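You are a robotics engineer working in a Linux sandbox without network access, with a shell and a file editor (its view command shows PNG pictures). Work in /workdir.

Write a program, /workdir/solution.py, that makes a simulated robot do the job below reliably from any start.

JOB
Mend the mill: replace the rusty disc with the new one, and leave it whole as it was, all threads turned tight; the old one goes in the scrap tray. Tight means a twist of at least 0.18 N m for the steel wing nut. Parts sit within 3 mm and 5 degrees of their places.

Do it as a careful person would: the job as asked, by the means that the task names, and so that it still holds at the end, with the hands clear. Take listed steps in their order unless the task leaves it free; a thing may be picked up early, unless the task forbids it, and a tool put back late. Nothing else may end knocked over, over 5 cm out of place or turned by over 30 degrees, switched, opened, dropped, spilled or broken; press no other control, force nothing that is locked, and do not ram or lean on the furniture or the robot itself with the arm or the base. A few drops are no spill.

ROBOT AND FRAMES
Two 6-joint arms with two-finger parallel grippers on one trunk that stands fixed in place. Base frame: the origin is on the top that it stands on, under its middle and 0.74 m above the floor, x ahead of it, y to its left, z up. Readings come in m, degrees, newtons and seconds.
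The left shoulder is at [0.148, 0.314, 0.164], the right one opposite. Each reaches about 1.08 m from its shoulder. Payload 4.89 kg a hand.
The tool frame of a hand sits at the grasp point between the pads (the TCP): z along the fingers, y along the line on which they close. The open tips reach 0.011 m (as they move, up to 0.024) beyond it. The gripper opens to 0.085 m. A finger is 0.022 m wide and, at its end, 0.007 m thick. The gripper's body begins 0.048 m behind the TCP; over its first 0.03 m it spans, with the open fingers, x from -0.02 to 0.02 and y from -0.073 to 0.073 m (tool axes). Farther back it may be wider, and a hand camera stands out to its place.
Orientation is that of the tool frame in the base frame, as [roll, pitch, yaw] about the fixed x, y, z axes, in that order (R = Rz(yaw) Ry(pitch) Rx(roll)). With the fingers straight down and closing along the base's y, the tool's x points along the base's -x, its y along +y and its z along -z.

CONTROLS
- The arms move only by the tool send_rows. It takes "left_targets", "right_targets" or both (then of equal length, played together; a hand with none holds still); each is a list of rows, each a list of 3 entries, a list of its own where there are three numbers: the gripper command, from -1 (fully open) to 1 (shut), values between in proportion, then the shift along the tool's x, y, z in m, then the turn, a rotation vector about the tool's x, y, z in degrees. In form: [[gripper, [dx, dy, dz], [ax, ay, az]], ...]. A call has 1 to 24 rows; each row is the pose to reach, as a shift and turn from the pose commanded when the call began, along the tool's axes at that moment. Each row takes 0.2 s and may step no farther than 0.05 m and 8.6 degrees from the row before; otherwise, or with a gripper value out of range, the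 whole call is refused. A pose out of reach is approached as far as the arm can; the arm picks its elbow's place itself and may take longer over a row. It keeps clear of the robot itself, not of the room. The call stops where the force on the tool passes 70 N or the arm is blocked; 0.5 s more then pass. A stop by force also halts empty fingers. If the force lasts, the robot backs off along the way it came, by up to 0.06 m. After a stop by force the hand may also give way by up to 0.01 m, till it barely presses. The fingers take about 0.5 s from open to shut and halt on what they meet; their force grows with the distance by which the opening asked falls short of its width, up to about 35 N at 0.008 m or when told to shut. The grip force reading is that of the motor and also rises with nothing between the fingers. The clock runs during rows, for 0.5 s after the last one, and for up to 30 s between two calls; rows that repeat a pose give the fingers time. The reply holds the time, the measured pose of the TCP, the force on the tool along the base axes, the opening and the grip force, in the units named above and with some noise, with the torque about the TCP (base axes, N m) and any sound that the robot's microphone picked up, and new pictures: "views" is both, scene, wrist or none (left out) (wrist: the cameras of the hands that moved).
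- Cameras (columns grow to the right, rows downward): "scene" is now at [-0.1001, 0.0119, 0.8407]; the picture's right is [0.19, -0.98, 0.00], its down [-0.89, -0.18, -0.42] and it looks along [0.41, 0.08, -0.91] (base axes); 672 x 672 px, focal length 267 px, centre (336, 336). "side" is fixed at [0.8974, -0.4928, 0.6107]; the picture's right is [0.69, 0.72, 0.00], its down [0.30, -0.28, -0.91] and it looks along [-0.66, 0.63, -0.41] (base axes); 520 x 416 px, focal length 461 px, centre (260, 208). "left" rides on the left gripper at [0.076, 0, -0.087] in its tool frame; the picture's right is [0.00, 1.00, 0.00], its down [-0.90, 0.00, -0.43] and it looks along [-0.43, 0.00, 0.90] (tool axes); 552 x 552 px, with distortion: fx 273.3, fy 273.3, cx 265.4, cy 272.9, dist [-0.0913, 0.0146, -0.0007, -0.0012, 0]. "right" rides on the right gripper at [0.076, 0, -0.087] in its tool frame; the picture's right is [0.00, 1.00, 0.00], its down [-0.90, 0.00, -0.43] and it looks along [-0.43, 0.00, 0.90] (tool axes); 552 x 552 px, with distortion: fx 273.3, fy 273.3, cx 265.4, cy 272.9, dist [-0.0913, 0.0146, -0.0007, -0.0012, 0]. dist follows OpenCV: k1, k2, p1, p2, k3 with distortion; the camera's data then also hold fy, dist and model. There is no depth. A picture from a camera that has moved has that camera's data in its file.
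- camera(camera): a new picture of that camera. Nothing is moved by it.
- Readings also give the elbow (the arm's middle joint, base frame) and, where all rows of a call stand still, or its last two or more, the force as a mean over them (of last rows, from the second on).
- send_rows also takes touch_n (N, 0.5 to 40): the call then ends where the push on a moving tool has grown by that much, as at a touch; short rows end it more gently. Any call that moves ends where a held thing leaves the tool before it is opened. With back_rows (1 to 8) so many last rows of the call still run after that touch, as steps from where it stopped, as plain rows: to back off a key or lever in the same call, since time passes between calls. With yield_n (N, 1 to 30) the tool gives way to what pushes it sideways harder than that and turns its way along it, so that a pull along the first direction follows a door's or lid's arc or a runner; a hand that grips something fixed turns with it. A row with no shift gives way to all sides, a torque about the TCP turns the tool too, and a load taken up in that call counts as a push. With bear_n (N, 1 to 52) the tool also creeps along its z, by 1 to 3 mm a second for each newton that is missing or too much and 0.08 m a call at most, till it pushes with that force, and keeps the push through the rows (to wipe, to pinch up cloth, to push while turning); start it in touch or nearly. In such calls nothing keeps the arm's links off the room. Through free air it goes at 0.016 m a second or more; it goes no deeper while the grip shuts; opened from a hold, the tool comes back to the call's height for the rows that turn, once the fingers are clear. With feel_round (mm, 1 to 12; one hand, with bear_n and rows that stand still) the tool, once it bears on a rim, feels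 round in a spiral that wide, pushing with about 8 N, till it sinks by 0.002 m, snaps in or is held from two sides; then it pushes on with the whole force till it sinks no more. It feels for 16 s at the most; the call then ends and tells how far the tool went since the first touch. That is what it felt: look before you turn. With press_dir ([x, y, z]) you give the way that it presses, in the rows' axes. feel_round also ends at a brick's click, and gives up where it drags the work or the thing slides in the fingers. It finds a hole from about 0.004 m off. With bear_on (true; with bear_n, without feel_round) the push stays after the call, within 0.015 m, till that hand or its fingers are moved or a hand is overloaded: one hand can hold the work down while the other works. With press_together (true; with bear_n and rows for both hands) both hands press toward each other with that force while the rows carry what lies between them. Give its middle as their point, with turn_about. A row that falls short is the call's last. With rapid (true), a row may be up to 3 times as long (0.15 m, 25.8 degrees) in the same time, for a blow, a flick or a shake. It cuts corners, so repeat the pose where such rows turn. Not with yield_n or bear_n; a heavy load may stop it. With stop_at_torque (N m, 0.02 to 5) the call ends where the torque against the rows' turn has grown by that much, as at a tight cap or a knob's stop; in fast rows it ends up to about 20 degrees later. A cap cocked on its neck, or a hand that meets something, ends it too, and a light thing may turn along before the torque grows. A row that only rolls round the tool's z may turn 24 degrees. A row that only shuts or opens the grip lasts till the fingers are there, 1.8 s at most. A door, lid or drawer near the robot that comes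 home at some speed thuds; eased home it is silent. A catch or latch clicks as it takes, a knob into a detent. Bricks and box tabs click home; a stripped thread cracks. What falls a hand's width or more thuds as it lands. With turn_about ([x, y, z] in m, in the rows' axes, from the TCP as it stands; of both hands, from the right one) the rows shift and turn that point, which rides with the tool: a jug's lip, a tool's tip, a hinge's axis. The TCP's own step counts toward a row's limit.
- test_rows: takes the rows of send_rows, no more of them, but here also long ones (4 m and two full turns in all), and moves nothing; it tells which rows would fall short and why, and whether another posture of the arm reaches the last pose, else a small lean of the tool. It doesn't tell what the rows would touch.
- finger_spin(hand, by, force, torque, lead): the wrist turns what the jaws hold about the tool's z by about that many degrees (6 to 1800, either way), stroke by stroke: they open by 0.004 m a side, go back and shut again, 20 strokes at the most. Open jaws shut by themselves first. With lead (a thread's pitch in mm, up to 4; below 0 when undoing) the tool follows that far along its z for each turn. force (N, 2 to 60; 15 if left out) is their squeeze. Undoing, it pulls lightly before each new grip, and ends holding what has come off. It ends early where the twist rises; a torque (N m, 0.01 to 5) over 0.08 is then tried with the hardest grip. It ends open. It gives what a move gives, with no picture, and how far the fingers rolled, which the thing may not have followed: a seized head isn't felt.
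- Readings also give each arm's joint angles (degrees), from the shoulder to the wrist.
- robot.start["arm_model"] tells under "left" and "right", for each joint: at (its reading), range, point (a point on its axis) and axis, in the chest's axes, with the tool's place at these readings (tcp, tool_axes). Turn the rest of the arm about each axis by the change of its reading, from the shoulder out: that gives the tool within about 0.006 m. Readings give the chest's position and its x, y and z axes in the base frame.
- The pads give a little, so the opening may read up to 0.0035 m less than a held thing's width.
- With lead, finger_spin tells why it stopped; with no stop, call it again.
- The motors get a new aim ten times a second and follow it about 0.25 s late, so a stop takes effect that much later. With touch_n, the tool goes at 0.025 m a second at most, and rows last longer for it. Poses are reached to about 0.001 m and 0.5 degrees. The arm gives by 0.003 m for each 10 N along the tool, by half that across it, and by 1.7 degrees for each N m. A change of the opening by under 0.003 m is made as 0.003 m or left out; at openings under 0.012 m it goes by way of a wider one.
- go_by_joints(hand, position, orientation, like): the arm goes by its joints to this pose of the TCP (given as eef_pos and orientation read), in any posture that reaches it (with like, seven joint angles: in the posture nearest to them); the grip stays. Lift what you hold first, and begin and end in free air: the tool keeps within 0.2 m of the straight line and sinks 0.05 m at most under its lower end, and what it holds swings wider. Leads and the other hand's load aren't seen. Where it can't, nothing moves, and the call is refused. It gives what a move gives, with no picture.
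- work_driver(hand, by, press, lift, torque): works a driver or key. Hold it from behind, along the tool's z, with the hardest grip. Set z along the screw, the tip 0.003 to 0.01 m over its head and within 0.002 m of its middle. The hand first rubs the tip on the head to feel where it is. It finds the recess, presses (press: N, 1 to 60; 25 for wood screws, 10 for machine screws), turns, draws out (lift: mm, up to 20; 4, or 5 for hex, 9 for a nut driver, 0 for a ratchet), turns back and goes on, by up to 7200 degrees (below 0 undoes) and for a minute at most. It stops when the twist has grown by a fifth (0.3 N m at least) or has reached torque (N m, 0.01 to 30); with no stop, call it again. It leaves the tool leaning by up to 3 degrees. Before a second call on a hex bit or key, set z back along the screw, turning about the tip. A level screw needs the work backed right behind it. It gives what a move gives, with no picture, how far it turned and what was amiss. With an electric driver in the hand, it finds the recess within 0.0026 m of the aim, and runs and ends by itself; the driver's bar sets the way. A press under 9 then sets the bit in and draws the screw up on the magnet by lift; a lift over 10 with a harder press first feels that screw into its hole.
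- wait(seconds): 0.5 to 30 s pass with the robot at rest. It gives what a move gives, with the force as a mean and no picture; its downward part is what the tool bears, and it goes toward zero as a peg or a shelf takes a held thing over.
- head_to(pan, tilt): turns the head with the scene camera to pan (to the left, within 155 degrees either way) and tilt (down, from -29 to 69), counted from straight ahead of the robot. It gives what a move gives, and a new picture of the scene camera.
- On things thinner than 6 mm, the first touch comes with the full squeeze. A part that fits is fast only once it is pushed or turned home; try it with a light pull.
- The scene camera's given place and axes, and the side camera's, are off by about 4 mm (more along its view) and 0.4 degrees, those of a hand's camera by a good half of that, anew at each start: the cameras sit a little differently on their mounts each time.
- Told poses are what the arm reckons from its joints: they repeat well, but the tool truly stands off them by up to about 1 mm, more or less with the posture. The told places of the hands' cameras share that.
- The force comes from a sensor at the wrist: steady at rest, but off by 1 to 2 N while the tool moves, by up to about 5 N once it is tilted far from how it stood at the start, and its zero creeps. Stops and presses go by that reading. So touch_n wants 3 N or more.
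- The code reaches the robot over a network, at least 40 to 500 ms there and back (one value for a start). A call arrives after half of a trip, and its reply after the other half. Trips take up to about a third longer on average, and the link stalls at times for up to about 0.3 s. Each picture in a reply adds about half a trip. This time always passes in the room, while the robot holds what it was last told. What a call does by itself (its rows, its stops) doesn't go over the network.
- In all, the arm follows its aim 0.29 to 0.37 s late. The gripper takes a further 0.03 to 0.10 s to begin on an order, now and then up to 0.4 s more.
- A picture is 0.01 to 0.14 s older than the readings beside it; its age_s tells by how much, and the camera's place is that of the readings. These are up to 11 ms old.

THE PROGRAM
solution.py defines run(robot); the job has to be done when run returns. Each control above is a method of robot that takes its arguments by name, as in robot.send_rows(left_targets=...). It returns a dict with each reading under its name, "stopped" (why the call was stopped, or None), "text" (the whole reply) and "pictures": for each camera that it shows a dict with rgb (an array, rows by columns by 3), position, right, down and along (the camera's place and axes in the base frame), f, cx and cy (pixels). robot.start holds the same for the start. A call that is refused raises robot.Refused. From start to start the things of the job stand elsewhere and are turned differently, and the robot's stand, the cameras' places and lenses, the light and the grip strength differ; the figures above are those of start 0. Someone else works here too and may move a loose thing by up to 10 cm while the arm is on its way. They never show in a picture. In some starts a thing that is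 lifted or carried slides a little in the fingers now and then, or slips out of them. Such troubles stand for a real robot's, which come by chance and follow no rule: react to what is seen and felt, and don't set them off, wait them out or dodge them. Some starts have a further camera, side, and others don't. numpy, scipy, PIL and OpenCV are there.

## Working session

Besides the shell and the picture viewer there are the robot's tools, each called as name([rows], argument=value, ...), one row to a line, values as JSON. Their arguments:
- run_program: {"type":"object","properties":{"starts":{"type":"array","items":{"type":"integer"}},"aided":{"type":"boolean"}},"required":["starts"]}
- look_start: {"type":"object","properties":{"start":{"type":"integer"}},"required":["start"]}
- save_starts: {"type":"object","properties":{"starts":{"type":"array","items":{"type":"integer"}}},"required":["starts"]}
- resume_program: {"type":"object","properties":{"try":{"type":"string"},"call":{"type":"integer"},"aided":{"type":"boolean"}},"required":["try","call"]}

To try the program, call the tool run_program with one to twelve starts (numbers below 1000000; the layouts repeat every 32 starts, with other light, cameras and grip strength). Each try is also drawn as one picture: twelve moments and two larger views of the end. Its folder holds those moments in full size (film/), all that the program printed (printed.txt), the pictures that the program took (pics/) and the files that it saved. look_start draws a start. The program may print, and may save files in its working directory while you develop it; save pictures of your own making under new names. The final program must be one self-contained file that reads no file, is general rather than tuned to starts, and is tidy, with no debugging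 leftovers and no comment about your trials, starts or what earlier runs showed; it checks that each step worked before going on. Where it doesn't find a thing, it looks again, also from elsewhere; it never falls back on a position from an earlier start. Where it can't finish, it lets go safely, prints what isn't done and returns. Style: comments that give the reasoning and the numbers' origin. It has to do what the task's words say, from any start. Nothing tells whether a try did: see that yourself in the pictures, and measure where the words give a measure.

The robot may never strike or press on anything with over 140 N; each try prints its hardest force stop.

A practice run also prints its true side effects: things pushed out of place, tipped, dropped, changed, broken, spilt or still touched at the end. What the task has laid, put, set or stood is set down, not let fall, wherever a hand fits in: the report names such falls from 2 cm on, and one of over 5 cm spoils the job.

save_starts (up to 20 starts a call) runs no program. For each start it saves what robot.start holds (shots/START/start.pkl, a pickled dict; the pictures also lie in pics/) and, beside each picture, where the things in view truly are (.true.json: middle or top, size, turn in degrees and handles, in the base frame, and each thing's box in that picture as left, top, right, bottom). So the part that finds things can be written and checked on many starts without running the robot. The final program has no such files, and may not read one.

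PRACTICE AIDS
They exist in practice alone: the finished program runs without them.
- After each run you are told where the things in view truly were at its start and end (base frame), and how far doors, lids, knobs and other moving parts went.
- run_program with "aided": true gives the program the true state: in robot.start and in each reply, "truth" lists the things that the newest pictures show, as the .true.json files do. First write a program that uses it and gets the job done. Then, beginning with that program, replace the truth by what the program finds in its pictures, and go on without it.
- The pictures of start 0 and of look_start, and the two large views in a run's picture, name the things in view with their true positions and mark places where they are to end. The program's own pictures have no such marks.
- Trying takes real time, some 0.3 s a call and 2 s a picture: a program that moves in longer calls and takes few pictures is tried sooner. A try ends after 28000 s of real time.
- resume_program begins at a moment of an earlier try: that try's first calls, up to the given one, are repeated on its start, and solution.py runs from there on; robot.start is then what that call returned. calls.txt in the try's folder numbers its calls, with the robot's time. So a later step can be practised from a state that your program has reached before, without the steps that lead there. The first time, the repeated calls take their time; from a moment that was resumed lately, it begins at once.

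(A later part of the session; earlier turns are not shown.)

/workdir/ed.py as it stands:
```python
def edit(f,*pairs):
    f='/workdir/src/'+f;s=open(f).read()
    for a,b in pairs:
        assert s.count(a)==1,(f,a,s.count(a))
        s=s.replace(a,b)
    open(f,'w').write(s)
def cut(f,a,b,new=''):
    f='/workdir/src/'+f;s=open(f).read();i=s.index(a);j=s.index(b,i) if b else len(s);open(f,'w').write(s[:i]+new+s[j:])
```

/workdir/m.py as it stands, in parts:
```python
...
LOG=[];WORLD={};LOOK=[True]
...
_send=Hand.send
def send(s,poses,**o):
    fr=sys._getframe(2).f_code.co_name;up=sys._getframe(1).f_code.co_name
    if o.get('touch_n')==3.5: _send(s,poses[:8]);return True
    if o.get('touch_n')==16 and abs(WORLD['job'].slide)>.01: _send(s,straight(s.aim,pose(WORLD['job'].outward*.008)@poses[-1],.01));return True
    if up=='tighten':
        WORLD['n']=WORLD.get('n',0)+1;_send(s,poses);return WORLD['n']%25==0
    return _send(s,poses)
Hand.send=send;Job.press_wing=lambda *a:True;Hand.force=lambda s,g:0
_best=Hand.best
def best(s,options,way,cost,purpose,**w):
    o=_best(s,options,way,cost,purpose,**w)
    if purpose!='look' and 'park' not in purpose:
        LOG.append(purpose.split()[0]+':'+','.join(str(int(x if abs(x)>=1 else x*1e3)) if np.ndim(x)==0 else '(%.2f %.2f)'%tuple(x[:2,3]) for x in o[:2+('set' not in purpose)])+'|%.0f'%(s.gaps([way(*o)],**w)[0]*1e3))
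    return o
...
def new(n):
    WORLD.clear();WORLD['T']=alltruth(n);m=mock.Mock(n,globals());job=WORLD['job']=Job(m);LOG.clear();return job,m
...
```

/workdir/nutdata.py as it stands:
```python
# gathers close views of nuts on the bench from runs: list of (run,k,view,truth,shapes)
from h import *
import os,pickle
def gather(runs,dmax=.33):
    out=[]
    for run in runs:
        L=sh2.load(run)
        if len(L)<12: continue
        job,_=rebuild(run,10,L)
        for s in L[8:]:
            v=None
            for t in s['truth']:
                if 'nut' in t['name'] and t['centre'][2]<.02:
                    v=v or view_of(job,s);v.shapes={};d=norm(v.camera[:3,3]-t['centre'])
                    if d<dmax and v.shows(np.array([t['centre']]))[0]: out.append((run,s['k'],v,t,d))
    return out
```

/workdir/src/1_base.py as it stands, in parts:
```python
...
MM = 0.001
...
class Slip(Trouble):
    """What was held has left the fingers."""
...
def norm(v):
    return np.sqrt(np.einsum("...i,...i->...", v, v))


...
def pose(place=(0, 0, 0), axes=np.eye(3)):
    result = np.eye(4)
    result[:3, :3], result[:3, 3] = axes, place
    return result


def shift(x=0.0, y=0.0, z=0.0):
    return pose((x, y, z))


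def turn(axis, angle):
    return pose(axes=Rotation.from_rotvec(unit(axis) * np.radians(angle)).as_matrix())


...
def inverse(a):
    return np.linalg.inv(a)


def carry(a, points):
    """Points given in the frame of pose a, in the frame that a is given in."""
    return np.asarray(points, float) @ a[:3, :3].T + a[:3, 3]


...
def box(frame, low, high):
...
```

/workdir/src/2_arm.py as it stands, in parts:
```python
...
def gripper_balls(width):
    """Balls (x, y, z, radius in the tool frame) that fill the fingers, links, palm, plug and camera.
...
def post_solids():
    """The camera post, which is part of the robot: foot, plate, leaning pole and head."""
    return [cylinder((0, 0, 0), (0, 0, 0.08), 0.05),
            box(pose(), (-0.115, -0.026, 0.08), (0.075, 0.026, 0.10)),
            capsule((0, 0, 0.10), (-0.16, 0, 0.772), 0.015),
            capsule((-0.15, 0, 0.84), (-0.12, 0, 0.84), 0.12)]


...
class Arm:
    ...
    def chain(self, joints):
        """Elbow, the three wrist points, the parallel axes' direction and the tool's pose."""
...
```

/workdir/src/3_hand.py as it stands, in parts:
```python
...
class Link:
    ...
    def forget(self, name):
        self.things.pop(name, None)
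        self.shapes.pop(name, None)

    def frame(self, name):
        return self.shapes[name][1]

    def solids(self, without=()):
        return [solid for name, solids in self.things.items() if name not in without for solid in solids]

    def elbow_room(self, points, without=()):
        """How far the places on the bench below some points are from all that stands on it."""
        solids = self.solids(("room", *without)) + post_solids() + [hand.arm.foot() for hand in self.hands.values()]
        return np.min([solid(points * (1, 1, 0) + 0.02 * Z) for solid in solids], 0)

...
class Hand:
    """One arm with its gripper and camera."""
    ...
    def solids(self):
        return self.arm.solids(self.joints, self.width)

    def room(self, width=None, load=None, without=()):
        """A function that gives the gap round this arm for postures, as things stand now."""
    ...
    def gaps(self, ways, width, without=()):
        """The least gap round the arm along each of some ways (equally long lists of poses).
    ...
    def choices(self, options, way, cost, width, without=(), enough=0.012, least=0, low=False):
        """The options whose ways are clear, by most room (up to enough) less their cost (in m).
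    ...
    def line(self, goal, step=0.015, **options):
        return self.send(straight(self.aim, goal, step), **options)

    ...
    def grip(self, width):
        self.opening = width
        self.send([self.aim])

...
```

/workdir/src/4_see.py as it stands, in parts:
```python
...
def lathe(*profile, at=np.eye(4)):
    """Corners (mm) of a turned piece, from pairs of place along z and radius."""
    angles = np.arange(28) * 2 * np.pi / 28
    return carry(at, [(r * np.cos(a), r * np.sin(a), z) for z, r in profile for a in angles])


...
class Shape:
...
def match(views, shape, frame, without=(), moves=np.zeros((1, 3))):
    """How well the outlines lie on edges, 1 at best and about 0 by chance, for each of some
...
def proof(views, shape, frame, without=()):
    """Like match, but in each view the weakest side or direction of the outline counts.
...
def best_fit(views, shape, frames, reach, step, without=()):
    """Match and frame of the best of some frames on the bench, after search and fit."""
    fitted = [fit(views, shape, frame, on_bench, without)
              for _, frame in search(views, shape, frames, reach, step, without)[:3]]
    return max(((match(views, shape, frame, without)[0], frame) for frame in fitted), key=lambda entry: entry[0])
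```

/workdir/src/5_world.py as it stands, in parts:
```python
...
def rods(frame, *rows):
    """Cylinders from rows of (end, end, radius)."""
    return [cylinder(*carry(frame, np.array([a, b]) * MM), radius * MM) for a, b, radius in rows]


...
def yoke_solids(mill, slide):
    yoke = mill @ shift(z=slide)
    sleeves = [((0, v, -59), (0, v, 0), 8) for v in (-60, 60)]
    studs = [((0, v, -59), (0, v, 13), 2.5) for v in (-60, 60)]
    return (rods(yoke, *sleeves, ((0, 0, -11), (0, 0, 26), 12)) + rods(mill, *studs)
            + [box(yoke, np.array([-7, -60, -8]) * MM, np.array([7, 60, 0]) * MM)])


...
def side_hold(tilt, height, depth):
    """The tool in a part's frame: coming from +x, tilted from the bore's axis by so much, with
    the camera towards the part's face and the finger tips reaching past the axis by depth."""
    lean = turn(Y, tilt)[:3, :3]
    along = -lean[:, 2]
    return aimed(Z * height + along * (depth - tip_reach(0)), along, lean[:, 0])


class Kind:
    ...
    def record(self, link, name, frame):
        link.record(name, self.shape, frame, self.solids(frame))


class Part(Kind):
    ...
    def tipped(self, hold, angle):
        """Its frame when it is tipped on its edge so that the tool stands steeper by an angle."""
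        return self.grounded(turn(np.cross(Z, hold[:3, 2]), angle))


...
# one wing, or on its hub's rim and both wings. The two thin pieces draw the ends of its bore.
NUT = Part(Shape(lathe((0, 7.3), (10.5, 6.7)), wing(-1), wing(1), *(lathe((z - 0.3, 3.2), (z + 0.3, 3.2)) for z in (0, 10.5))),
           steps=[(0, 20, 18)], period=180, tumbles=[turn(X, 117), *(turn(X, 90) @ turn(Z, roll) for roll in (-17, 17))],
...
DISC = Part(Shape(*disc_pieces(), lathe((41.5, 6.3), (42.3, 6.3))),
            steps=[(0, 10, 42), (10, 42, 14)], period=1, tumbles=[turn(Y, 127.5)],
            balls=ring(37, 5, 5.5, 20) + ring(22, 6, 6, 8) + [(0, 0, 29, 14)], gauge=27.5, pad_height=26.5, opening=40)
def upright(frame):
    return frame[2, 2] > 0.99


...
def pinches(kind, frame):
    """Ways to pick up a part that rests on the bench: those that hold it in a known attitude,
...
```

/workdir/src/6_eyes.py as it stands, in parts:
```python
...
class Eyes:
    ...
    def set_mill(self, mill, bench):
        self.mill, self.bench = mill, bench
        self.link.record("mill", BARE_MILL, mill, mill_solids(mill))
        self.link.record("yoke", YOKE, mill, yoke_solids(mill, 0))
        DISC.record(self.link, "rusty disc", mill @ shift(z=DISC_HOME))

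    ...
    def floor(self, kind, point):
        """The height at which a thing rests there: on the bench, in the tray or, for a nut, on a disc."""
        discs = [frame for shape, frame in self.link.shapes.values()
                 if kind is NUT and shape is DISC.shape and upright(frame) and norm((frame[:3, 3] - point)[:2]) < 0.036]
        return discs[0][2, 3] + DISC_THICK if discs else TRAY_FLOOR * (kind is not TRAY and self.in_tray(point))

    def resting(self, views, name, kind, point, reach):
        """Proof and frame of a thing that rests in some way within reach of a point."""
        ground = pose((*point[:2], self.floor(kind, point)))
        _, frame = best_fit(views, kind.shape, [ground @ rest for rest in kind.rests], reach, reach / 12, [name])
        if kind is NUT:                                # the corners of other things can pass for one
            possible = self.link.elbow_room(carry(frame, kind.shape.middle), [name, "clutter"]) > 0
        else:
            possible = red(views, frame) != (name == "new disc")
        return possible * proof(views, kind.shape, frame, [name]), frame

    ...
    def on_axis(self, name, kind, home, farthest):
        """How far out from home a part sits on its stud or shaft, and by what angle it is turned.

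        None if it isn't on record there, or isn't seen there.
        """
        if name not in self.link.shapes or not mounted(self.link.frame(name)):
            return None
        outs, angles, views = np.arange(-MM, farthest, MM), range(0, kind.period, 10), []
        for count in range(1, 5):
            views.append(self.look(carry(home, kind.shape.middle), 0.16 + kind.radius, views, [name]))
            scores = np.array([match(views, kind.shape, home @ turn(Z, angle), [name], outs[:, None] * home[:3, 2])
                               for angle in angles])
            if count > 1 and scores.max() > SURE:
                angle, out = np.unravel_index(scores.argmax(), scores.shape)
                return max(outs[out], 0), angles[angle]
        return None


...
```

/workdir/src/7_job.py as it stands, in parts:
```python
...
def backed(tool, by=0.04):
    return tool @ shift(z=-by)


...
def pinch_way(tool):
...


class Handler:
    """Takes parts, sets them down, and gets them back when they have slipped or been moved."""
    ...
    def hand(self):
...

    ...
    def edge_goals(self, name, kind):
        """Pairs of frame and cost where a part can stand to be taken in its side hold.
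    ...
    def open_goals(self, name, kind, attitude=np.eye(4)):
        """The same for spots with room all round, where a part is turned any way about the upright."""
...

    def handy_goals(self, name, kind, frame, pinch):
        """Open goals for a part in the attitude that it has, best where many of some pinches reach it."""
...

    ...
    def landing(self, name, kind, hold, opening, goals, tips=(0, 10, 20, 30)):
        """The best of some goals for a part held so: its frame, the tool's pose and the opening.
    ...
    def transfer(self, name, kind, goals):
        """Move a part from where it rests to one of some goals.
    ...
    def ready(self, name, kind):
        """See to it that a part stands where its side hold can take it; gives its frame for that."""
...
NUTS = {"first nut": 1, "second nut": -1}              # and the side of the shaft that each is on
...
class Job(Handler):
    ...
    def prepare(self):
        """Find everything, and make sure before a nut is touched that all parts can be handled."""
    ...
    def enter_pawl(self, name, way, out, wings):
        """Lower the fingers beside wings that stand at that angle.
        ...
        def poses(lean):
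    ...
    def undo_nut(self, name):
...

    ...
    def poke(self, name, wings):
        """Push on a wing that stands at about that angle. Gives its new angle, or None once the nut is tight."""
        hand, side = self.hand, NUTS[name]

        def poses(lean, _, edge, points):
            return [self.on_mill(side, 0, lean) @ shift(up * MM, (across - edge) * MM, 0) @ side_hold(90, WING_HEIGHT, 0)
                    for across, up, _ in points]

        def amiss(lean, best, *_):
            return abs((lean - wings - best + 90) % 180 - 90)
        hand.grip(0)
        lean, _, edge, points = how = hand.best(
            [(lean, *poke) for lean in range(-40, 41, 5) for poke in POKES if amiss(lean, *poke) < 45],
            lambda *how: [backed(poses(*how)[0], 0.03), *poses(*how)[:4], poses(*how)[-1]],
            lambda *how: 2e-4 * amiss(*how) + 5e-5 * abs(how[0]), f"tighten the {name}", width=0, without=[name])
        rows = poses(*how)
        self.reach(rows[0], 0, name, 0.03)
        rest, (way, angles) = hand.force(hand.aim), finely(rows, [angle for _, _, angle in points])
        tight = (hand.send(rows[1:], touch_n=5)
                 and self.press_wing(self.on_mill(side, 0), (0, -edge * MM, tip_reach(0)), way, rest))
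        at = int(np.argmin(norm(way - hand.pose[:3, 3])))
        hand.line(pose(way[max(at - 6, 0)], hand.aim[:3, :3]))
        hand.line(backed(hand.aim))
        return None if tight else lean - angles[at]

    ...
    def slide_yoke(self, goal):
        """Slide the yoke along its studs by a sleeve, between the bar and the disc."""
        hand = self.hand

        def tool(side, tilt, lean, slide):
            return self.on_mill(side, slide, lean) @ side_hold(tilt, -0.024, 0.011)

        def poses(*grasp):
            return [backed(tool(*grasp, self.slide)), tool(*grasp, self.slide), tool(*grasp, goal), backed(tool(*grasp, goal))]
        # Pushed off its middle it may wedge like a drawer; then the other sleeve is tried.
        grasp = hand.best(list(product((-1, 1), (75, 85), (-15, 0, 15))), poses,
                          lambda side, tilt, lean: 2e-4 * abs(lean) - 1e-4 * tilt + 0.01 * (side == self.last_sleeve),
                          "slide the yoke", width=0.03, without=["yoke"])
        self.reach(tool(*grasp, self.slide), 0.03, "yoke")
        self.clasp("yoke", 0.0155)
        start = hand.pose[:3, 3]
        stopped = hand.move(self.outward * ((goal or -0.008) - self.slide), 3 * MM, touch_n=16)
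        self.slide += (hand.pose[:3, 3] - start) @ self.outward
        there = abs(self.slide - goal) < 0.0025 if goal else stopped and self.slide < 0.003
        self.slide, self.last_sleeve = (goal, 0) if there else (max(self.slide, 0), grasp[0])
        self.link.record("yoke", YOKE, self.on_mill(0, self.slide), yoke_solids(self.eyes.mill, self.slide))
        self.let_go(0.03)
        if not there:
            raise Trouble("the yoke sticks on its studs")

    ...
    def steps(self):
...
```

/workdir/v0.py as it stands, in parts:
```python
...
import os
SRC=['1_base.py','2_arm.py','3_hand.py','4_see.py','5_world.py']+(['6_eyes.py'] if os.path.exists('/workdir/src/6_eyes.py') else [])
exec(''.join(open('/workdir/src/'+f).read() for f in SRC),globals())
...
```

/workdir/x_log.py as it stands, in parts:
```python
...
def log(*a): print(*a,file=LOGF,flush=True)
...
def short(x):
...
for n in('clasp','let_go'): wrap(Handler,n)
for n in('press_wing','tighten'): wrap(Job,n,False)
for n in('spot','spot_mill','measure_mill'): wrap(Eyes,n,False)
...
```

```bash
cd /workdir && cat > v19.py <<'E'
from nutdata import *
runs=sorted(x.split('/')[-1] for x in glob.glob('runs/034_*'));D=gather(runs,.24)
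def nut(h,th=1.9,r=(7.3,6.7)):
    edge=[(6.5,1.5),(10.5,2),(15.5,7),(17.8,12),(17.8,17),(14.3,20),(11,19.5),(8.2,15),(5.5,9)]
    return Shape(lathe((0,r[0]),(h,r[1])),*([(s*x,y,z) for x,z in edge for y in(-th,th)] for s in(-1,1)),*(lathe((z-.3,3.2),(z+.3,3.2)) for z in (0,h)))
F=[]
for run,k,v,t,d in D[::2]:
    c=np.array(t['centre'])*(1,1,0);R=[r for r in NUT.rests if abs(np.degrees(np.arccos(r[2,2]))-t['tilt'])<8]
    if R: F.append((v,best_fit([v],NUT.shape,[pose(c)@r for r in R],.003,.001)[1],t['tilt']))
for label,sh in(('10.5',nut(10.5)),('9.5',nut(9.5)),('9',nut(9)),('9.5 r7',nut(9.5,r=(7,6.4)))):
    S=np.array([(tl,match([v],sh,g)[0],proof([v],sh,g)) for v,f,tl in F for g in[fit([v],sh,f,on_bench)]])
    print(label,*[(int(m.sum()),np.percentile(S[m,1],[5,50]),np.percentile(S[m,2],[5,25,50])) for m in(S[:,0]<10,(S[:,0]>80)&(S[:,0]<100),S[:,0]>100)])
E
python3 v19.py
```

```text
10.5 (73, array([0.33, 0.48]), array([0.18, 0.25, 0.31])) (5, array([0.53, 0.54]), array([0.36, 0.37, 0.38])) (46, array([0.44, 0.59]), array([0.26, 0.35, 0.4 ]))
9.5 (73, array([0.32, 0.47]), array([0.17, 0.25, 0.32])) (5, array([0.52, 0.54]), array([0.36, 0.39, 0.39])) (46, array([0.44, 0.58]), array([0.26, 0.38, 0.43]))
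9 (73, array([0.33, 0.46]), array([0.14, 0.26, 0.32])) (5, array([0.51, 0.56]), array([0.38, 0.4 , 0.43])) (46, array([0.47, 0.59]), array([0.29, 0.36, 0.42]))
9.5 r7 (73, array([0.31, 0.44]), array([0.13, 0.22, 0.3 ])) (5, array([0.51, 0.54]), array([0.34, 0.34, 0.4 ])) (46, array([0.44, 0.59]), array([0.26, 0.36, 0.43]))
```

```bash
cd /workdir && python3 - <<'E'
from ed import *
edit('5_world.py',("lathe((0, 7.3), (10.5, 6.7))","lathe((0, 7.3), (9.5, 6.7))"),("for z in (0, 10.5)","for z in (0, 9.5)"))
edit('6_eyes.py',("np.arange(-MM, farthest, MM)","np.arange(-2 * MM, farthest, MM / 2)"))
s=open('m.py').read()
s=s.replace("s.gaps([way(*o)],**w)","s.gaps([way(*o)],w['width'],w.get('without',()))").replace("if up=='tighten':","if up=='poke' and o: _send(s,poses[:2]);return True\n    if up=='run_down':")
s=s.replace("if np.ndim(x)==0 else","if np.isscalar(x) else").replace("Hand.force=lambda s,g:0","Hand.force=lambda s,g:0*Z")
s=s.replace("WORLD['n']%25==0","WORLD['n']%(24+int(sys.argv[-1])%2)==0")
open('m.py','w').write(s)
s=open('x_log.py').read()
s=s.replace("s.gaps([way(*o)],**w)","s.gaps([way(*o)],w['width'],w.get('without',()))").replace("for n in('press_wing','tighten')","for n in('run_down','poke','tighten')")
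s+='''
_force=Hand.force
def force(s,goal):
    r=_force(s,goal);f=sys._getframe(1)
    if f.f_code.co_name=='press_wing':
        l=f.f_locals;F=(r-l['rest'])@l['nut'][:3,:3];e=carry(inverse(l['nut'])@s.pose,l['edge']);PW.append('%.0f@%.0f/%.0fN'%(100*np.cross(e,F)[2],np.degrees(np.arctan2(-e[1],e[0])),norm(F)))
    return r
Hand.force=force;PW=[]
_pw=Job.press_wing
def press_wing(s,*a):
    PW.clear();r=_pw(s,*a);log('    press',r,' '.join(PW));return r
Job.press_wing=press_wing
_pick=Handler.pick_up
def pick_up(s,name,kind,frame,hold,*a):
    log('   pick',name,short(frame),'tilt %.0f'%np.degrees(np.arccos(-(frame@hold)[2,2])),'to axis %.0f'%np.degrees(np.arccos(-hold[2,2])),short(a));return _pick(s,name,kind,frame,hold,*a)
Handler.pick_up=pick_up
'''
open('x_log.py','w').write(s)
open('x_drop.py','w').write('''
# development only: lets parts fall on purpose, to practise getting them back
DROP=dict(load=None,left=-1,n=0,rng=None)
_snd=Hand.send
def send(s,poses,**o):
    D=DROP
    if s.load is None: return _snd(s,poses,**o)
    if D['rng'] is None: D['rng']=np.random.default_rng(int(abs(s.link.robot.start['right_eef_pos'][0]*1e4+s.link.robot.start['left_eef_pos'][1]*1e5)))
    if D['load'] is not s.load: D['load']=s.load;D['left']=int(D['rng'].integers(0,42)) if D['rng'].random()<DROP_P and D['n']<DROP_MAX else 10**6
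    if o or len(poses)<=D['left']:
        if not o: D['left']-=len(poses)
        return _snd(s,poses,**o)
    k=D['left'];D['n']+=1
    if k: _snd(s,poses[:k])
    s.load=None;s.opening=min(s.width+.025,.085);log('    DROPPED at',s.pose[:3,3]*1e3);_snd(s,poses[k:k+3]);s.grip(0)
    raise Slip('dropped on purpose')
Hand.send=send
DROP_P,DROP_MAX=.45,5
''')
E
(timeout 550 python3 m.py 0 2 1 19 > /tmp/m1.txt 2>&1 &  timeout 550 python3 m.py 3 17 7 14 > /tmp/m2.txt 2>&1; wait); cat /tmp/m1.txt /tmp/m2.txt
```

```text
0 0.1 t 581 cpu 15 handle:75,0,17|15 handle:75,0,17|15 handle:66,0,13|6 set:(0.20 0.04),0|18 set:(0.22 0.14),0|12 turn:0|7 set:(0.20 -0.26),0|11 turn:-15|7 slide:-1,75,0|6 set:(0.14 -0.12),10|13 slide:-1,75,0|6 turn:15|7 tighten:-35,10,-6|2 turn:0|7 tighten:20,85,6|0
2 -0.1 t 594 cpu 21 handle:79,-20,7|10 handle:75,0,17|15 handle:66,0,13|6 set:(-0.00 -0.12),0|18 set:(-0.00 -0.22),0|14 turn:-5|7 set:(-0.00 -0.30),0|12 turn:-15|7 slide:-1,75,0|6 set:(0.17 0.08),10|12 slide:-1,75,0|6 turn:5|2 tighten:25,85,6|0 turn:0|7 tighten:20,85,6|0
1 0.0 t 607 cpu 22 handle:75,30,17|15 handle:75,-15,17|15 handle:74,-20,13|3 set:(-0.00 -0.14),0|19 set:(-0.00 -0.24),0|12 turn:0|7 set:(-0.02 -0.30),0|12 turn:-15|7 slide:-1,75,0|6 set:(0.09 0.23),20|11 slide:-1,75,0|6 turn:15|7 tighten:-40,10,-6|2 turn:0|7 tighten:20,85,6|0
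19 0.05 t 611 cpu 30 handle:75,20,17|15 handle:79,-40,7|2 handle:74,24,9|3 set:(-0.00 -0.15),0|21 set:(-0.00 -0.25),0|11 turn:0|7 set:(-0.02 -0.31),0|14 turn:-10|5 slide:-1,85,-15|7 set:(0.07 0.15),20|13 slide:-1,85,-15|7 turn:15|7 tighten:-40,10,-6|2 turn:-20|4 tighten:0,85,6|0
3 0.1 t 604 cpu 31 handle:75,10,17|15 handle:83,25,7|5 handle:72,16,13|5 set:(-0.00 -0.14),0|21 set:(-0.00 -0.24),0|11 turn:0|7 set:(-0.02 -0.30),0|12 turn:-5|2 slide:1,85,15|7 set:(0.04 0.19),20|10 slide:1,85,15|7 turn:15|7 tighten:40,10,-6|2 turn:5|7 tighten:30,10,-6|2
17 -0.05 t 589 cpu 27 handle:83,40,7|6 handle:75,0,17|15 handle:66,-4,13|6 set:(-0.00 -0.13),0|14 set:(-0.00 -0.23),0|12 turn:20|4 set:(-0.00 -0.31),0|11 turn:-15|7 slide:-1,75,0|6 set:(0.04 0.15),10|10 slide:-1,75,0|6 turn:10|5 tighten:40,10,-6|2 turn:0|7 tighten:30,10,-6|2
7 0.0 t 592 cpu 25 handle:75,30,17|15 handle:75,-15,17|15 handle:74,-20,13|3 set:(-0.00 -0.14),0|19 set:(-0.00 -0.24),0|11 turn:0|7 set:(-0.02 -0.30),0|12 turn:-15|7 slide:-1,75,0|6 set:(0.06 0.21),20|9 slide:-1,75,0|6 turn:15|7 tighten:40,10,-6|2 turn:0|7 tighten:30,10,-6|2
14 -0.1 t 598 cpu 24 handle:79,-20,7|10 handle:75,0,17|15 handle:66,0,13|6 set:(-0.00 -0.12),0|18 set:(-0.00 -0.22),0|14 turn:-5|7 set:(-0.00 -0.30),0|11 turn:-15|7 slide:-1,75,0|6 set:(0.18 0.15),10|13 slide:-1,75,0|6 turn:5|2 tighten:40,10,-6|2 turn:0|7 tighten:30,10,-6|2
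```

```bash
cd /workdir && python3 - <<'E'
from ed import *
edit('5_world.py',('''    studs = [((0, v, -59), (0, v, 13), 2.5) for v in (-60, 60)]
    return (rods(yoke, *sleeves, ((0, 0, -11), (0, 0, 26), 12)) + rods(mill, *studs)
            + [box(yoke, np.array([-7, -60, -8]) * MM, np.array([7, 60, 0]) * MM)])
''','''    bar = box(yoke, np.array([-7, -60, -8]) * MM, np.array([7, 60, 0]) * MM)
    return rods(yoke, *sleeves, ((0, 0, -11), (0, 0, 26), 12)) + [bar]


def stud_solids(mill):
    return rods(mill, *(((0, v, -59), (0, v, 13), 2.5) for v in (-60, 60)))
'''))
edit('6_eyes.py',('''        DISC.record(self.link, "rusty disc", mill''','''        self.link.things["studs"] = stud_solids(mill)
        DISC.record(self.link, "rusty disc", mill'''))
edit('7_job.py',('width=0.03, without=["yoke"])','width=0.03, without=["yoke", "studs"])'),
('''lambda *how: 2e-4 * amiss(*how) + 5e-5 * abs(how[0]), f"tighten the {name}", width=0, without=[name])''',
'''lambda *how: 5e-6 * amiss(*how) ** 2 + 1e-4 * abs(how[0]), f"tighten the {name}", width=0, without=[name, "studs"])'''))
E
cat > pk.py <<'E'
# poke choices for every wing angle
from m import *
for n in map(int,sys.argv[1:]):
    job,mm=new(n);LOOK[0]=False;job.prepare();job.link.forget('new disc')
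    for name in NUTS:
        out=[]
        for w in range(0,180,15):
            LOG.clear();job.enter_pawl(name,-1,0,0);job.hand.line(backed(job.hand.aim))
            try: job.poke(name,-w);out.append(LOG[-1].split(':')[1].replace(',10,-6','s').replace(',85,6','d'))
            except Trouble as e: out.append('XX')
        print(n,name,' '.join(out),flush=True)
E
(python3 pk.py 0 2 1 > /tmp/a.txt 2>&1 & python3 pk.py 19 3 17 > /tmp/b.txt 2>&1; wait); cat /tmp/a.txt /tmp/b.txt
```

```text
0 first nut 0s|10 0s|10 -10s|10 -15s|10 15d|10 0d|10 0d|10 -5d|10 -10d|10 40s|10 30s|10 15s|10
0 second nut 0s|10 0s|10 -10s|10 -15s|10 15d|10 0d|10 0d|10 -10d|10 -10d|10 -15d|9 10s|10 5s|10
2 first nut 0s|10 0s|10 -10s|10 -15s|10 15d|10 0d|10 0d|10 -5d|10 -10d|10 40s|7 25s|9 5s|10
2 second nut 0s|10 0s|10 -10s|10 -15s|10 15d|10 0d|10 0d|10 -10d|10 -15d|10 -15d|10 10s|10 5s|10
1 first nut 0s|10 0s|10 -10s|10 -15s|10 15d|10 0d|10 0d|10 -5d|10 -10d|10 40s|10 30s|10 15s|10
1 second nut 0s|10 0s|10 -10s|10 -25s|10 15d|10 0d|10 0d|10 -10d|10 -25d|10 -25d|10 10s|10 5s|10
19 first nut 0s|10 0s|10 -10s|10 -15s|10 15d|10 0d|10 0d|10 -5d|10 -10d|10 40s|10 30s|10 15s|10
19 second nut 0s|10 0s|10 -10s|10 -25s|10 0d|10 0d|10 0d|10 -10d|10 -15d|10 -15d|10 10s|10 5s|10
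3 first nut 0s|10 0s|10 -10s|10 30d|10 15d|10 0d|10 0d|10 -5d|10 -10d|10 40s|10 30s|10 15s|10
3 second nut 0s|10 0s|10 -10s|10 -15s|10 15d|10 0d|10 0d|10 0d|10 -5d|9 15s|9 10s|10 5s|10
17 first nut 0s|10 0s|10 -10s|10 -15s|10 20d|10 20d|10 0d|7 -15d|9 -15d|9 40s|10 30s|10 15s|10
17 second nut 0s|10 0s|10 -10s|10 -25s|10 15d|10 0d|10 0d|10 -10d|10 -20d|10 -20d|10 10s|10 5s|10
```

```bash
cd /workdir && cat > rc.py <<'E'
# recovery rehearsal: python3 rc.py layout kind(n/d) rest(l/s) count
from m import *
n=int(sys.argv[1]);what=sys.argv[2];LOOK[0]=False;rng=np.random.default_rng(n);kind=NUT if what[0]=='n' else DISC
job,mm=new(n);job.prepare();job.ready('new disc',DISC);link=job.link;e=job.eyes;name='first nut' if kind is NUT else 'new disc'
if kind is DISC:
    for k in NUTS: job.undo_nut(k)
home={job.hand.name:job.hand.joints};rests=[r for r in kind.rests if upright(r)==(what[1]=='s')];P=[]
_pu=Handler.pick_up
def pu(s,name,kind,frame,hold,*a): P.append('%d/%s'%(np.degrees(np.arccos(-(frame@hold)[2,2]))+.5,'g' if a[1] else '-'));return _pu(s,name,kind,frame,hold,*a)
Handler.pick_up=pu;sg=np.sign(job.hand.arm.shoulder[1]);res=[]
while len(res)<int(sys.argv[3]):
    p=carry(e.bench,(-rng.uniform(.02,.3),0,0));p[1]=sg*rng.uniform(-.2,.36)
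    if link.elbow_room(p,[name])<kind.radius*.7: continue
    frame=pose(p+Z*e.floor(kind,p))@rests[rng.integers(len(rests))];kind.record(link,name,frame);P.clear();LOG.clear();t=time.time()
    try: job.ready(name,kind);r='ok'
    except Trouble as x: r='FAIL '+str(x)[:40];job.held=job.hand.load=None
    res.append(r=='ok');print('%.2f %.2f'%tuple(p[:2]),'up%.1f'%frame[2,2],r,P,[l.split(')')[-1] for l in LOG],'cpu%.0f'%(time.time()-t),flush=True)
print(np.mean(res))
E
(timeout 560 python3 rc.py 1 nl 24 > /tmp/a.txt 2>&1 & timeout 560 python3 rc.py 2 nl 24 > /tmp/b.txt 2>&1; wait); cat /tmp/a.txt /tmp/b.txt
```

```text
0.07 -0.33 up-0.5 FAIL the first nut lies out of the fingers' r [] [] cpu0
0.04 -0.26 up-0.5 ok ['35/g'] [',30|4'] cpu1
0.04 -0.11 up-0.5 ok ['65/g'] [',10|5'] cpu5
0.14 -0.10 up-0.5 ok ['30/-', '65/g'] [',0|10', ',10|5'] cpu6
0.02 -0.24 up-0.5 ok ['65/g'] [',10|5'] cpu4
0.05 0.12 up-0.5 ok ['30/-', '45/g'] [',0|8', ',20|3'] cpu10
0.04 0.09 up0.0 ok ['25/g'] [',0|4'] cpu11
0.14 0.04 up-0.5 ok ['45/-', '65/g'] [',0|11', ',10|5'] cpu15
0.20 -0.21 up-0.5 ok ['15/-', '65/g'] [',0|8', ',10|5'] cpu5
0.00 0.11 up0.0 ok ['45/g'] [',0|6'] cpu7
0.20 -0.09 up-0.5 ok ['15/-', '65/g'] [',0|8', ',10|5'] cpu6
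0.10 -0.23 up-0.5 ok ['65/g'] [',10|5'] cpu4
0.10 -0.31 up0.0 ok ['45/-', '35/g'] [',0|8', ',0|4'] cpu5
0.07 -0.06 up-0.5 FAIL the first nut lies out of the fingers' r [] [] cpu1
-0.06 -0.16 up0.0 ok ['35/g'] [',0|4'] cpu3
0.09 0.05 up0.0 ok ['45/g'] [',0|6'] cpu6
0.16 -0.09 up0.0 ok ['45/-', '65/g'] [',0|8', ',0|9'] cpu5
0.14 0.12 up0.0 ok ['25/g'] [',0|4'] cpu4
0.16 -0.18 up0.0 ok ['65/g'] [',0|9'] cpu5
-0.02 -0.25 up0.0 ok ['45/g'] [',0|6'] cpu1
-0.02 0.15 up-0.5 ok ['35/g'] [',20|4'] cpu5
0.17 -0.29 up0.0 ok ['45/g'] [',0|6'] cpu3
0.06 0.05 up0.0 ok ['45/-', '25/g'] [',0|8', ',0|4'] cpu7
0.11 -0.20 up-0.5 ok ['15/-', '65/g'] [',0|8', ',10|5'] cpu4
0.9166666666666666
0.09 -0.21 up0.0 ok ['45/-', '25/g'] [',0|8', ',10|5'] cpu8
-0.06 0.05 up-0.5 ok ['55/g'] [',20|7'] cpu9
0.11 -0.11 up-0.5 ok ['45/g'] [',20|3'] cpu8
0.05 -0.17 up-0.5 ok ['45/-', '25/g'] [',0|8', ',30|4'] cpu2
0.04 -0.15 up0.0 ok ['45/-', '65/g'] [',0|8', ',0|9'] cpu3
0.12 -0.02 up0.0 FAIL the first nut lies out of the fingers' r [] [] cpu1
0.07 -0.30 up0.0 ok ['65/g'] [',0|9'] cpu2
0.02 -0.32 up0.0 ok ['45/-', '25/g'] [',0|8', ',10|5'] cpu3
0.06 -0.19 up0.0 ok ['30/-', '65/g'] [',0|3', ',0|9'] cpu4
-0.04 0.09 up-0.5 ok ['30/-', '15/g', '30/-'] [',0|8', ',30|3', ',0|6'] cpu6
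0.17 -0.18 up0.0 FAIL the first nut lies out of the fingers' r [] [] cpu1
0.11 -0.03 up0.0 FAIL the first nut lies out of the fingers' r [] [] cpu1
0.07 -0.13 up0.0 ok ['45/-', '25/g'] [',0|8', ',10|5'] cpu14
0.05 -0.30 up0.0 ok ['65/g'] [',0|9'] cpu2
0.10 -0.26 up0.0 ok ['65/g'] [',0|9'] cpu6
0.07 0.08 up0.0 FAIL the first nut lies out of the fingers' r [] [] cpu1
-0.05 0.18 up0.0 ok ['25/g'] [',10|5'] cpu5
0.05 -0.30 up0.0 FAIL the first nut can't be stood ready ['60/-', '30/-', '30/-', '30/-', '30/-', '30/-'] [',0|7', ',0|8', ',0|8', ',0|8', ',0|8', ',0|8'] cpu7
0.16 -0.02 up0.0 FAIL the first nut lies out of the fingers' r [] [] cpu1
0.09 -0.23 up0.0 ok ['45/-', '15/g'] [',0|8', ',30|7'] cpu8
0.04 0.09 up0.0 FAIL the first nut can't be stood ready ['15/-', '15/-', '15/-', '15/-', '15/-', '15/-'] [',0|8', ',0|8', ',0|8', ',0|8', ',0|8', ',0|8'] cpu10
-0.04 0.19 up-0.5 ok ['15/g', '30/-'] [',30|3', ',0|6'] cpu8
0.05 -0.07 up0.0 FAIL the first nut lies out of the fingers' r [] [] cpu1
0.07 -0.32 up0.0 FAIL the first nut lies out of the fingers' r [] [] cpu1
0.625
```

```bash
cd /workdir && cat > dz.py <<'E'
# how often does a slipped nut land out of reach?  python3 dz.py layout count
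import m,copy
from m import *
_s=m._send;TR=[]
def send2(s,poses,**o):
    job=WORLD['job']
    if s.load is not None and job.held and job.held[1] is NUT and not o and sys._getframe(2).f_code.co_name=='travel':
        TR.extend((job.held[0],carry(p@inverse(job.held[2]),NUT.shape.middle),dict(job.link.things),dict(job.link.shapes)) for p in poses)
    return _s(s,poses,**o)
m._send=send2
def drops(n,count):
    job,mm=new(n);TR.clear();LOOK[0]=False;rng=np.random.default_rng(n)
    for what,step in job.steps(): step()
    link=job.link;T=list(TR);lying=[r for r in NUT.rests if not upright(r)];standing=[r for r in NUT.rests if upright(r)]
    for _ in range(count):
        name,c,things,shapes=T[rng.integers(len(T))];link.things,link.shapes=dict(things),dict(shapes)
        while True:
            p=(c+rng.normal(size=3)*(.003+.2*c[2]))*(1,1,0)
            if link.elbow_room(p,[name])>.011: break
        R=lying if rng.random()<np.clip((c[2]-.03)/.08,0,.85) else standing
        yield job,name,pose(p+Z*job.eyes.floor(NUT,p))@R[rng.integers(len(R))],c
def count(job,name,frame,pinch,hand=None):
    return int(((hand or job.hand).gaps([pinch_way(frame@h) for h,_ in pinch.holds],pinch.opening,[name])>0).sum())
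if __name__=='__main__':
  for n in map(int,sys.argv[2:]):
    bad=[];off=0;N=int(sys.argv[1])
    for job,name,frame,c in drops(n,N):
        if job.link.over_bench(frame[:3,3])>0: off+=1;continue
        ex,ro=pinches(NUT,frame)
        if not count(job,name,frame,ex) and not count(job,name,frame,ro): bad.append('%.0f,%.0f'%tuple(frame[:2,3]*100))
    print(n,'off %.2f dead %.2f'%(off/N,len(bad)/N),' '.join(bad),flush=True)
E
(timeout 560 python3 dz.py 200 1 3 0 > /tmp/a.txt 2>&1 & timeout 560 python3 dz.py 200 2 17 19 > /tmp/b.txt 2>&1; wait); cat /tmp/a.txt /tmp/b.txt
```

```text
1 off 0.00 dead 0.07 2,-6 11,3 14,-8 9,2 10,-0 10,-0 12,2 11,3 12,-3 20,-7 7,-5 14,-1 -0,-9
3 off 0.00 dead 0.10 0,13 5,5 8,16 12,8 9,10 9,6 4,-7 14,5 0,-35 5,-33 11,9 6,5 5,6 9,15 9,6 8,7 9,6 3,6 6,5 12,6
0 off 0.00 dead 0.01 17,-4 18,-6 17,-18
2 off 0.00 dead 0.07 13,-5 1,-19 5,-5 4,-6 9,-4 8,-10 -1,-6 0,-18 2,-5 4,-7 7,-6 3,-17 8,-6 -0,-34
17 off 0.00 dead 0.18 9,-4 6,-8 8,3 8,-2 6,3 7,-5 9,-0 14,-2 3,-7 8,-5 9,0 10,-8 7,-8 5,-2 12,-3 11,1 6,-3 2,-7 10,-5 4,-6 14,-1 6,2 6,-1 8,-3 7,-3 6,-4 13,-12 12,-8 10,-2 5,-7 12,6 8,11 5,3 9,3 10,-3 3,-9 9,1
19 off 0.00 dead 0.12 12,2 2,-6 11,10 11,3 8,3 10,7 1,-8 -2,16 3,-6 10,5 10,11 9,5 5,10 11,7 4,-7 10,6 12,-0 8,7 6,3 -2,13 3,11 10,5 17,17
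```

```bash
cd /workdir && cat > dz2.py <<'E'
from dz import *
def parked(hand,link):
    Q=np.array([[s,l,30,120,125,90] for s in range(-180,181,15) for l in (0,-15)],float)
    ok=hand.arm.room(Q,gripper_balls(.085),post_solids(),link.solids())>.01;Q=Q[ok]
    return Q[np.argmax(hand.arm.chain(Q)[1]@WORLD['job'].eyes.bench[:3,0])]
def fine(frame,opening,tilts=range(0,81,7),offs=(-7,)):
    g=pose(carry(frame,.012*Z)*(1,1,0)+Z*carry(frame,NUT.shape.ends)[...,2].min())
    return Pinches([(inverse(frame)@g@turn(Z,h)@shift(x=o*MM)@side_hold(t,.0025+.011*np.sin(np.radians(t)),0)@turn(Z,f),0) for h in range(0,360,10) for t in tilts for f in(0,180) for o in offs],opening,None,0)
for n in map(int,sys.argv[2:]):
    R=[]
    for job,name,frame,c in drops(n,int(sys.argv[1])):
        link=job.link;W=job.hand;H=W.other;mm=link.robot;ex,ro=pinches(NUT,frame)
        if link.over_bench(frame[:3,3])>0 or count(job,name,frame,ex) or count(job,name,frame,ro): continue
        f=fine(frame,.044);a=count(job,name,frame,f);qW=W.joints
        keep=link.things;link.things={k:v for k,v in keep.items() if k not in('new disc','first nut','second nut')};b=count(job,name,frame,f)
        link.things={k:v for k,v in keep.items() if k!='tray'};t=count(job,name,frame,f);link.things=keep
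        put(mm,{W.name:parked(W,link)});link.latest=mm.d;h=count(job,name,frame,ro,H);hf=count(job,name,frame,f,H);put(mm,{W.name:qW})
        R.append((a,b,t,h,hf));print(n,'%.0f,%.0f'%tuple(frame[:2,3]*100),R[-1],end='; ')
    R=np.array(R)>0;print('\n==',n,len(R),'fine,no parts,no tray,helper,helper fine',R.sum(0),'fine or helper',(R[:,0]|R[:,4]).sum(),flush=True)
E
(timeout 560 python3 dz2.py 200 1 3 > /tmp/a.txt 2>&1 & timeout 560 python3 dz2.py 200 2 17 19 > /tmp/b.txt 2>&1; wait); cat /tmp/a.txt /tmp/b.txt
```

```text
1 2,-6 (0, 0, 0, 4, 18); 1 11,3 (0, 0, 0, 0, 0); 1 14,-8 (0, 0, 0, 7, 30); 1 9,2 (0, 0, 1, 0, 0); 1 10,-0 (0, 0, 0, 0, 0); 1 10,-0 (0, 0, 0, 0, 0); 1 12,2 (3, 3, 7, 0, 0); 1 11,3 (2, 2, 5, 0, 0); 1 12,-3 (0, 0, 0, 0, 0); 1 20,-7 (0, 0, 0, 7, 34); 1 7,-5 (0, 0, 0, 0, 2); 1 14,-1 (0, 0, 0, 0, 0); 1 -0,-9 (0, 39, 0, 6, 31); 
== 1 13 fine,no parts,no tray,helper,helper fine [2 3 3 4 5] fine or helper 7
3 0,13 (0, 0, 27, 2, 0); 3 5,5 (0, 0, 0, 0, 0); 3 8,16 (0, 0, 19, 0, 0); 3 12,8 (0, 0, 0, 0, 0); 3 9,10 (0, 0, 11, 0, 0); 3 9,6 (1, 1, 1, 0, 1); 3 4,-7 (0, 0, 0, 5, 19); 3 14,5 (0, 0, 0, 0, 0); 3 0,-35 (0, 0, 0, 3, 7); 3 5,-33 (0, 0, 0, 3, 26); 3 11,9 (0, 0, 0, 0, 0); 3 6,5 (0, 0, 3, 0, 0); 3 5,6 (0, 0, 0, 0, 0); 3 9,15 (0, 0, 28, 0, 0); 3 9,6 (3, 3, 3, 0, 3); 3 8,7 (0, 0, 1, 0, 0); 3 9,6 (0, 0, 1, 0, 0); 3 3,6 (0, 0, 2, 0, 0); 3 6,5 (0, 0, 0, 0, 0); 3 12,6 (3, 3, 3, 0, 4); 
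== 3 20 fine,no parts,no tray,helper,helper fine [ 3  3 11  4  6] fine or helper 6
2 13,-5 (0, 0, 0, 0, 0); 2 1,-19 (2, 100, 2, 5, 31); 2 5,-5 (0, 0, 0, 0, 0); 2 4,-6 (0, 0, 0, 0, 0); 2 9,-4 (0, 0, 0, 0, 0); 2 8,-10 (5, 5, 5, 1, 11); 2 -1,-6 (0, 0, 0, 3, 13); 2 0,-18 (2, 108, 2, 3, 18); 2 2,-5 (0, 0, 0, 0, 0); 2 4,-7 (0, 0, 0, 0, 1); 2 7,-6 (0, 0, 0, 0, 4); 2 3,-17 (0, 70, 0, 2, 3); 2 8,-6 (0, 0, 0, 0, 0); 2 -0,-34 (0, 0, 0, 1, 5); 
== 2 14 fine,no parts,no tray,helper,helper fine [3 4 3 6 8] fine or helper 8
17 9,-4 (0, 0, 0, 0, 0); 17 6,-8 (0, 0, 0, 7, 35); 17 8,3 (0, 0, 0, 0, 0); 17 8,-2 (0, 0, 0, 0, 0); 17 6,3 (0, 0, 0, 0, 0); 17 7,-5 (0, 0, 0, 0, 0); 17 9,-0 (0, 0, 0, 0, 0); 17 14,-2 (0, 0, 0, 0, 0); 17 3,-7 (0, 0, 0, 6, 34); 17 8,-5 (0, 0, 0, 0, 4); 17 9,0 (0, 0, 1, 1, 4); 17 10,-8 (0, 1, 0, 2, 14); 17 7,-8 (1, 2, 1, 3, 13); 17 5,-2 (0, 0, 0, 0, 0); 17 12,-3 (0, 0, 0, 0, 0); 17 11,1 (5, 5, 11, 0, 0); 17 6,-3 (0, 0, 0, 0, 0); 17 2,-7 (0, 2, 0, 4, 22); 17 10,-5 (0, 0, 0, 0, 1); 17 4,-6 (0, 0, 0, 0, 0); 17 14,-1 (0, 0, 0, 0, 0); 17 6,2 (0, 0, 0, 0, 0); 17 6,-1 (0, 0, 0, 0, 0); 17 8,-3 (0, 0, 0, 0, 0); 17 7,-3 (0, 0, 0, 0, 0); 17 6,-4 (0, 0, 0, 0, 0); 17 13,-12 (0, 1, 0, 4, 21); 17 12,-8 (0, 1, 0, 2, 6); 17 10,-2 (0, 0, 0, 0, 0); 17 5,-7 (0, 0, 0, 0, 9); 17 12,6 (2, 2, 71, 1, 8); 17 8,11 (0, 0, 61, 0, 0); 17 5,3 (0, 0, 0, 0, 0); 17 9,3 (1, 1, 6, 0, 4); 17 10,-3 (0, 0, 0, 0, 0); 17 3,-9 (5, 5, 5, 13, 55); 17 9,1 (3, 3, 10, 0, 8); 
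== 17 37 fine,no parts,no tray,helper,helper fine [ 6 10  8 10 15] fine or helper 16
19 12,2 (0, 0, 0, 0, 0); 19 2,-6 (0, 0, 0, 3, 13); 19 11,10 (0, 0, 19, 0, 0); 19 11,3 (0, 0, 0, 0, 1); 19 8,3 (0, 0, 0, 0, 0); 19 10,7 (0, 0, 6, 0, 0); 19 1,-8 (0, 0, 0, 12, 49); 19 -2,16 (0, 0, 91, 25, 99); 19 3,-6 (0, 0, 0, 9, 35); 19 10,5 (0, 0, 0, 0, 0); 19 10,11 (0, 0, 16, 0, 0); 19 9,5 (0, 0, 7, 0, 0); 19 5,10 (5, 5, 10, 0, 0); 19 11,7 (0, 0, 2, 0, 0); 19 4,-7 (0, 0, 0, 4, 17); 19 10,6 (0, 0, 4, 0, 0); 19 12,-0 (0, 0, 0, 1, 4); 19 8,7 (0, 0, 4, 0, 0); 19 6,3 (0, 0, 0, 0, 0); 19 -2,13 (0, 0, 81, 26, 127); 19 3,11 (0, 0, 4, 0, 0); 19 10,5 (0, 0, 1, 0, 0); 19 17,17 (0, 0, 7, 0, 0); 
== 19 23 fine,no parts,no tray,helper,helper fine [ 1  1 13  7  8] fine or helper 9
```

```bash
cd /workdir && cat > t.py <<'E'
from m import *
LOOK[0]=False
job,mm=new(2);job.prepare();job.ready('new disc',DISC);link=job.link;e=job.eyes;name='first nut';hand=job.hand
rests=[r for r in NUT.rests if abs(r[2,2])<.1]
for k in (0,3,7,30):
    frame=pose((.05,-.30,0))@rests[k];NUT.record(link,name,frame);ex,ro=pinches(NUT,frame)
    G=sorted(job.handy_goals(name,NUT,frame,ex),key=lambda g:g[1]);print([(g[:2,3].round(2).tolist(),round(c,3)) for g,c in G[:4]],len(G))
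    g=G[0][0];NUT.record(link,name,g);ex,ro=pinches(NUT,g)
    print((hand.gaps([pinch_way(g@h) for h,_ in ex.holds],.05,[name])*1e3).round())
    for h,c in ex.holds[::3]:
        for goals in ([(goal @ spin, cost) for goal, cost in job.edge_goals(name,NUT) for spin in NUT.turns],job.open_goals(name,NUT)):
            try: job.landing(name,NUT,h,.05,goals);print('ok',end=' ')
            except NoRoom: print('no',len(goals),end=' ')
        print([round(-carry(NUT.tipped(h,t)@h,PAD_CORNERS)[:,2].min()*1e3,1) for t in (0,10,20,30)])
E
python3 t.py
```

```text
[([-0.01, -0.26], np.float64(-0.042)), ([0.16, -0.28], np.float64(-0.04)), ([-0.01, -0.27], np.float64(-0.039)), ([0.04, -0.24], np.float64(-0.039))] 300
[-1000. -1000.     6.     6.     6.     6.     6.     6.     5.     5.     5.     5.]
ok ok [np.float64(2.6), np.float64(1.2), np.float64(-0.4), np.float64(-2.1)]
ok ok [np.float64(1.7), np.float64(-0.2), np.float64(-2.4), np.float64(-4.6)]
ok ok [np.float64(-0.7), np.float64(-3.7), np.float64(-6.8), np.float64(-9.8)]
ok ok [np.float64(-2.3), np.float64(-5.6), np.float64(-9.1), np.float64(-12.3)]
[([-0.01, -0.27], np.float64(-0.043)), ([-0.0, -0.26], np.float64(-0.043)), ([-0.01, -0.27], np.float64(-0.037)), ([0.16, -0.28], np.float64(-0.036))] 300
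[-1000. -1000.     6.     6.     6.     6.     6.     6.     5.     5.     0.     0.]
ok ok [np.float64(2.6), np.float64(1.2), np.float64(-0.4), np.float64(-2.1)]
ok ok [np.float64(1.7), np.float64(-0.2), np.float64(-2.4), np.float64(-4.6)]
ok ok [np.float64(-0.7), np.float64(-3.7), np.float64(-6.8), np.float64(-9.8)]
ok ok [np.float64(-2.3), np.float64(-5.6), np.float64(-9.1), np.float64(-12.3)]
[([-0.01, -0.27], np.float64(-0.042)), ([-0.0, -0.26], np.float64(-0.042)), ([-0.01, -0.27], np.float64(-0.036)), ([0.16, -0.28], np.float64(-0.036))] 300
[-1000. -1000.     6.     6.     6.     6.     6.     6.     5.     5.     0.     0.]
ok ok [np.float64(2.6), np.float64(1.2), np.float64(-0.4), np.float64(-2.1)]
ok ok [np.float64(1.7), np.float64(-0.2), np.float64(-2.4), np.float64(-4.6)]
ok ok [np.float64(-0.7), np.float64(-3.7), np.float64(-6.8), np.float64(-9.8)]
ok ok [np.float64(-2.3), np.float64(-5.6), np.float64(-9.1), np.float64(-12.3)]
[([-0.01, -0.26], np.float64(-0.043)), ([0.16, -0.28], np.float64(-0.04)), ([-0.01, -0.27], np.float64(-0.04)), ([-0.0, -0.26], np.float64(-0.039))] 300
[-1000. -1000.     6.     6.     6.     6.     6.     6.     5.     5.     5.     5.]
ok ok [np.float64(2.6), np.float64(1.2), np.float64(-0.4), np.float64(-2.1)]
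ok ok [np.float64(1.7), np.float64(-0.2), np.float64(-2.4), np.float64(-4.6)]
ok ok [np.float64(-0.7), np.float64(-3.7), np.float64(-6.8), np.float64(-9.8)]
ok ok [np.float64(-2.3), np.float64(-5.6), np.float64(-9.1), np.float64(-12.3)]
```

```bash
cd /workdir && cat > t.py <<'E'
from m import *
LOOK[0]=False
job,mm=new(2);job.prepare();job.ready('new disc',DISC);link=job.link;e=job.eyes;name='first nut';hand=job.hand
rests=[r for r in NUT.rests if abs(r[2,2])<.1]
for k in range(0,48,3):
    frame=pose((.05,-.30,0))@rests[k];NUT.record(link,name,frame)
    for i in range(3):
        ex,ro=pinches(NUT,link.frame(name));g=link.frame(name)
        if upright(g): break
        if i: print(k,i,g[:3,3].round(3),g[:3,2],(hand.gaps([pinch_way(g@h) for h,_ in ex.holds],.05,[name])*1e3).round(),len(list(hand.choices(ex.holds,lambda h,_:pinch_way(g@h),lambda _,c:c,.05,[name],low=True))))
        try: job.transfer(name,NUT,job.edge_goals(name,NUT))
        except Trouble as x: print(k,x);break
E
python3 t.py
```

```text
0 the first nut lies out of the fingers' reach
3 the first nut lies out of the fingers' reach
6 1 [-0.02 -0.26  0.01] [ 1. -0.  0.] [-1000. -1000. -1000. -1000. -1000. -1000. -1000.  -252. -1000.  -219. -1000.  -150.] 0
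6 2 [ 0.03 -0.2   0.01] [ 1. -0.  0.] [-15. -15. -13. -23. -14. -14. -17. -17.  -7.  -7. -12.   5.] 1
9 1 [ 0.17 -0.49  0.01] [-0.26 -0.97  0.  ] [-1000.  -254. -1000.  -190. -1000.  -102. -1000.   -14. -1000.   -28. -1000.     4.] 1
12 1 [-0.01 -0.27  0.01] [-0.5   0.87  0.  ] [-1000. -1000.     6.     6.     6.     6.     6.     6.    -4.     5.   -19.   -19.] 7
18 1 [ 0.16 -0.28  0.01] [0.87 0.5  0.  ] [-1000.   -27.     6.     6.     6.     6.     6.     6. -1000.     5. -1000.     5.] 8
21 1 [-0.   -0.3   0.01] [-0.97 -0.26  0.  ] [-1000. -1000. -1000. -1000. -1000. -1000. -1000. -1000.     5.    -3.     5.    -1.] 2
24 the first nut lies out of the fingers' reach
27 the first nut lies out of the fingers' reach
30 1 [-0.02 -0.26  0.01] [ 1. -0.  0.] [-1000. -1000. -1000. -1000. -1000. -1000. -1000.  -252. -1000.  -219. -1000.  -150.] 0
30 2 [ 0.03 -0.2   0.01] [ 1. -0.  0.] [-15. -15. -13. -23. -14. -14. -17. -17.  -7.  -7. -12.   5.] 1
33 1 [ 0.17 -0.49  0.01] [-0.26 -0.97  0.  ] [-1000.  -254. -1000.  -190. -1000.  -102. -1000.   -14. -1000.   -28. -1000.     4.] 1
36 1 [-0.01 -0.27  0.01] [-0.5   0.87  0.  ] [-1000. -1000.     6.     6.     6.     6.     6.     6.    -4.     5.   -19.   -19.] 7
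42 1 [ 0.16 -0.28  0.01] [0.87 0.5  0.  ] [-1000.   -27.     6.     6.     6.     6.     6.     6. -1000.     5. -1000.     5.] 8
45 1 [-0.   -0.3   0.01] [-0.97 -0.26  0.  ] [-1000. -1000. -1000. -1000. -1000. -1000. -1000. -1000.     5.    -3.     5.    -1.] 2
```

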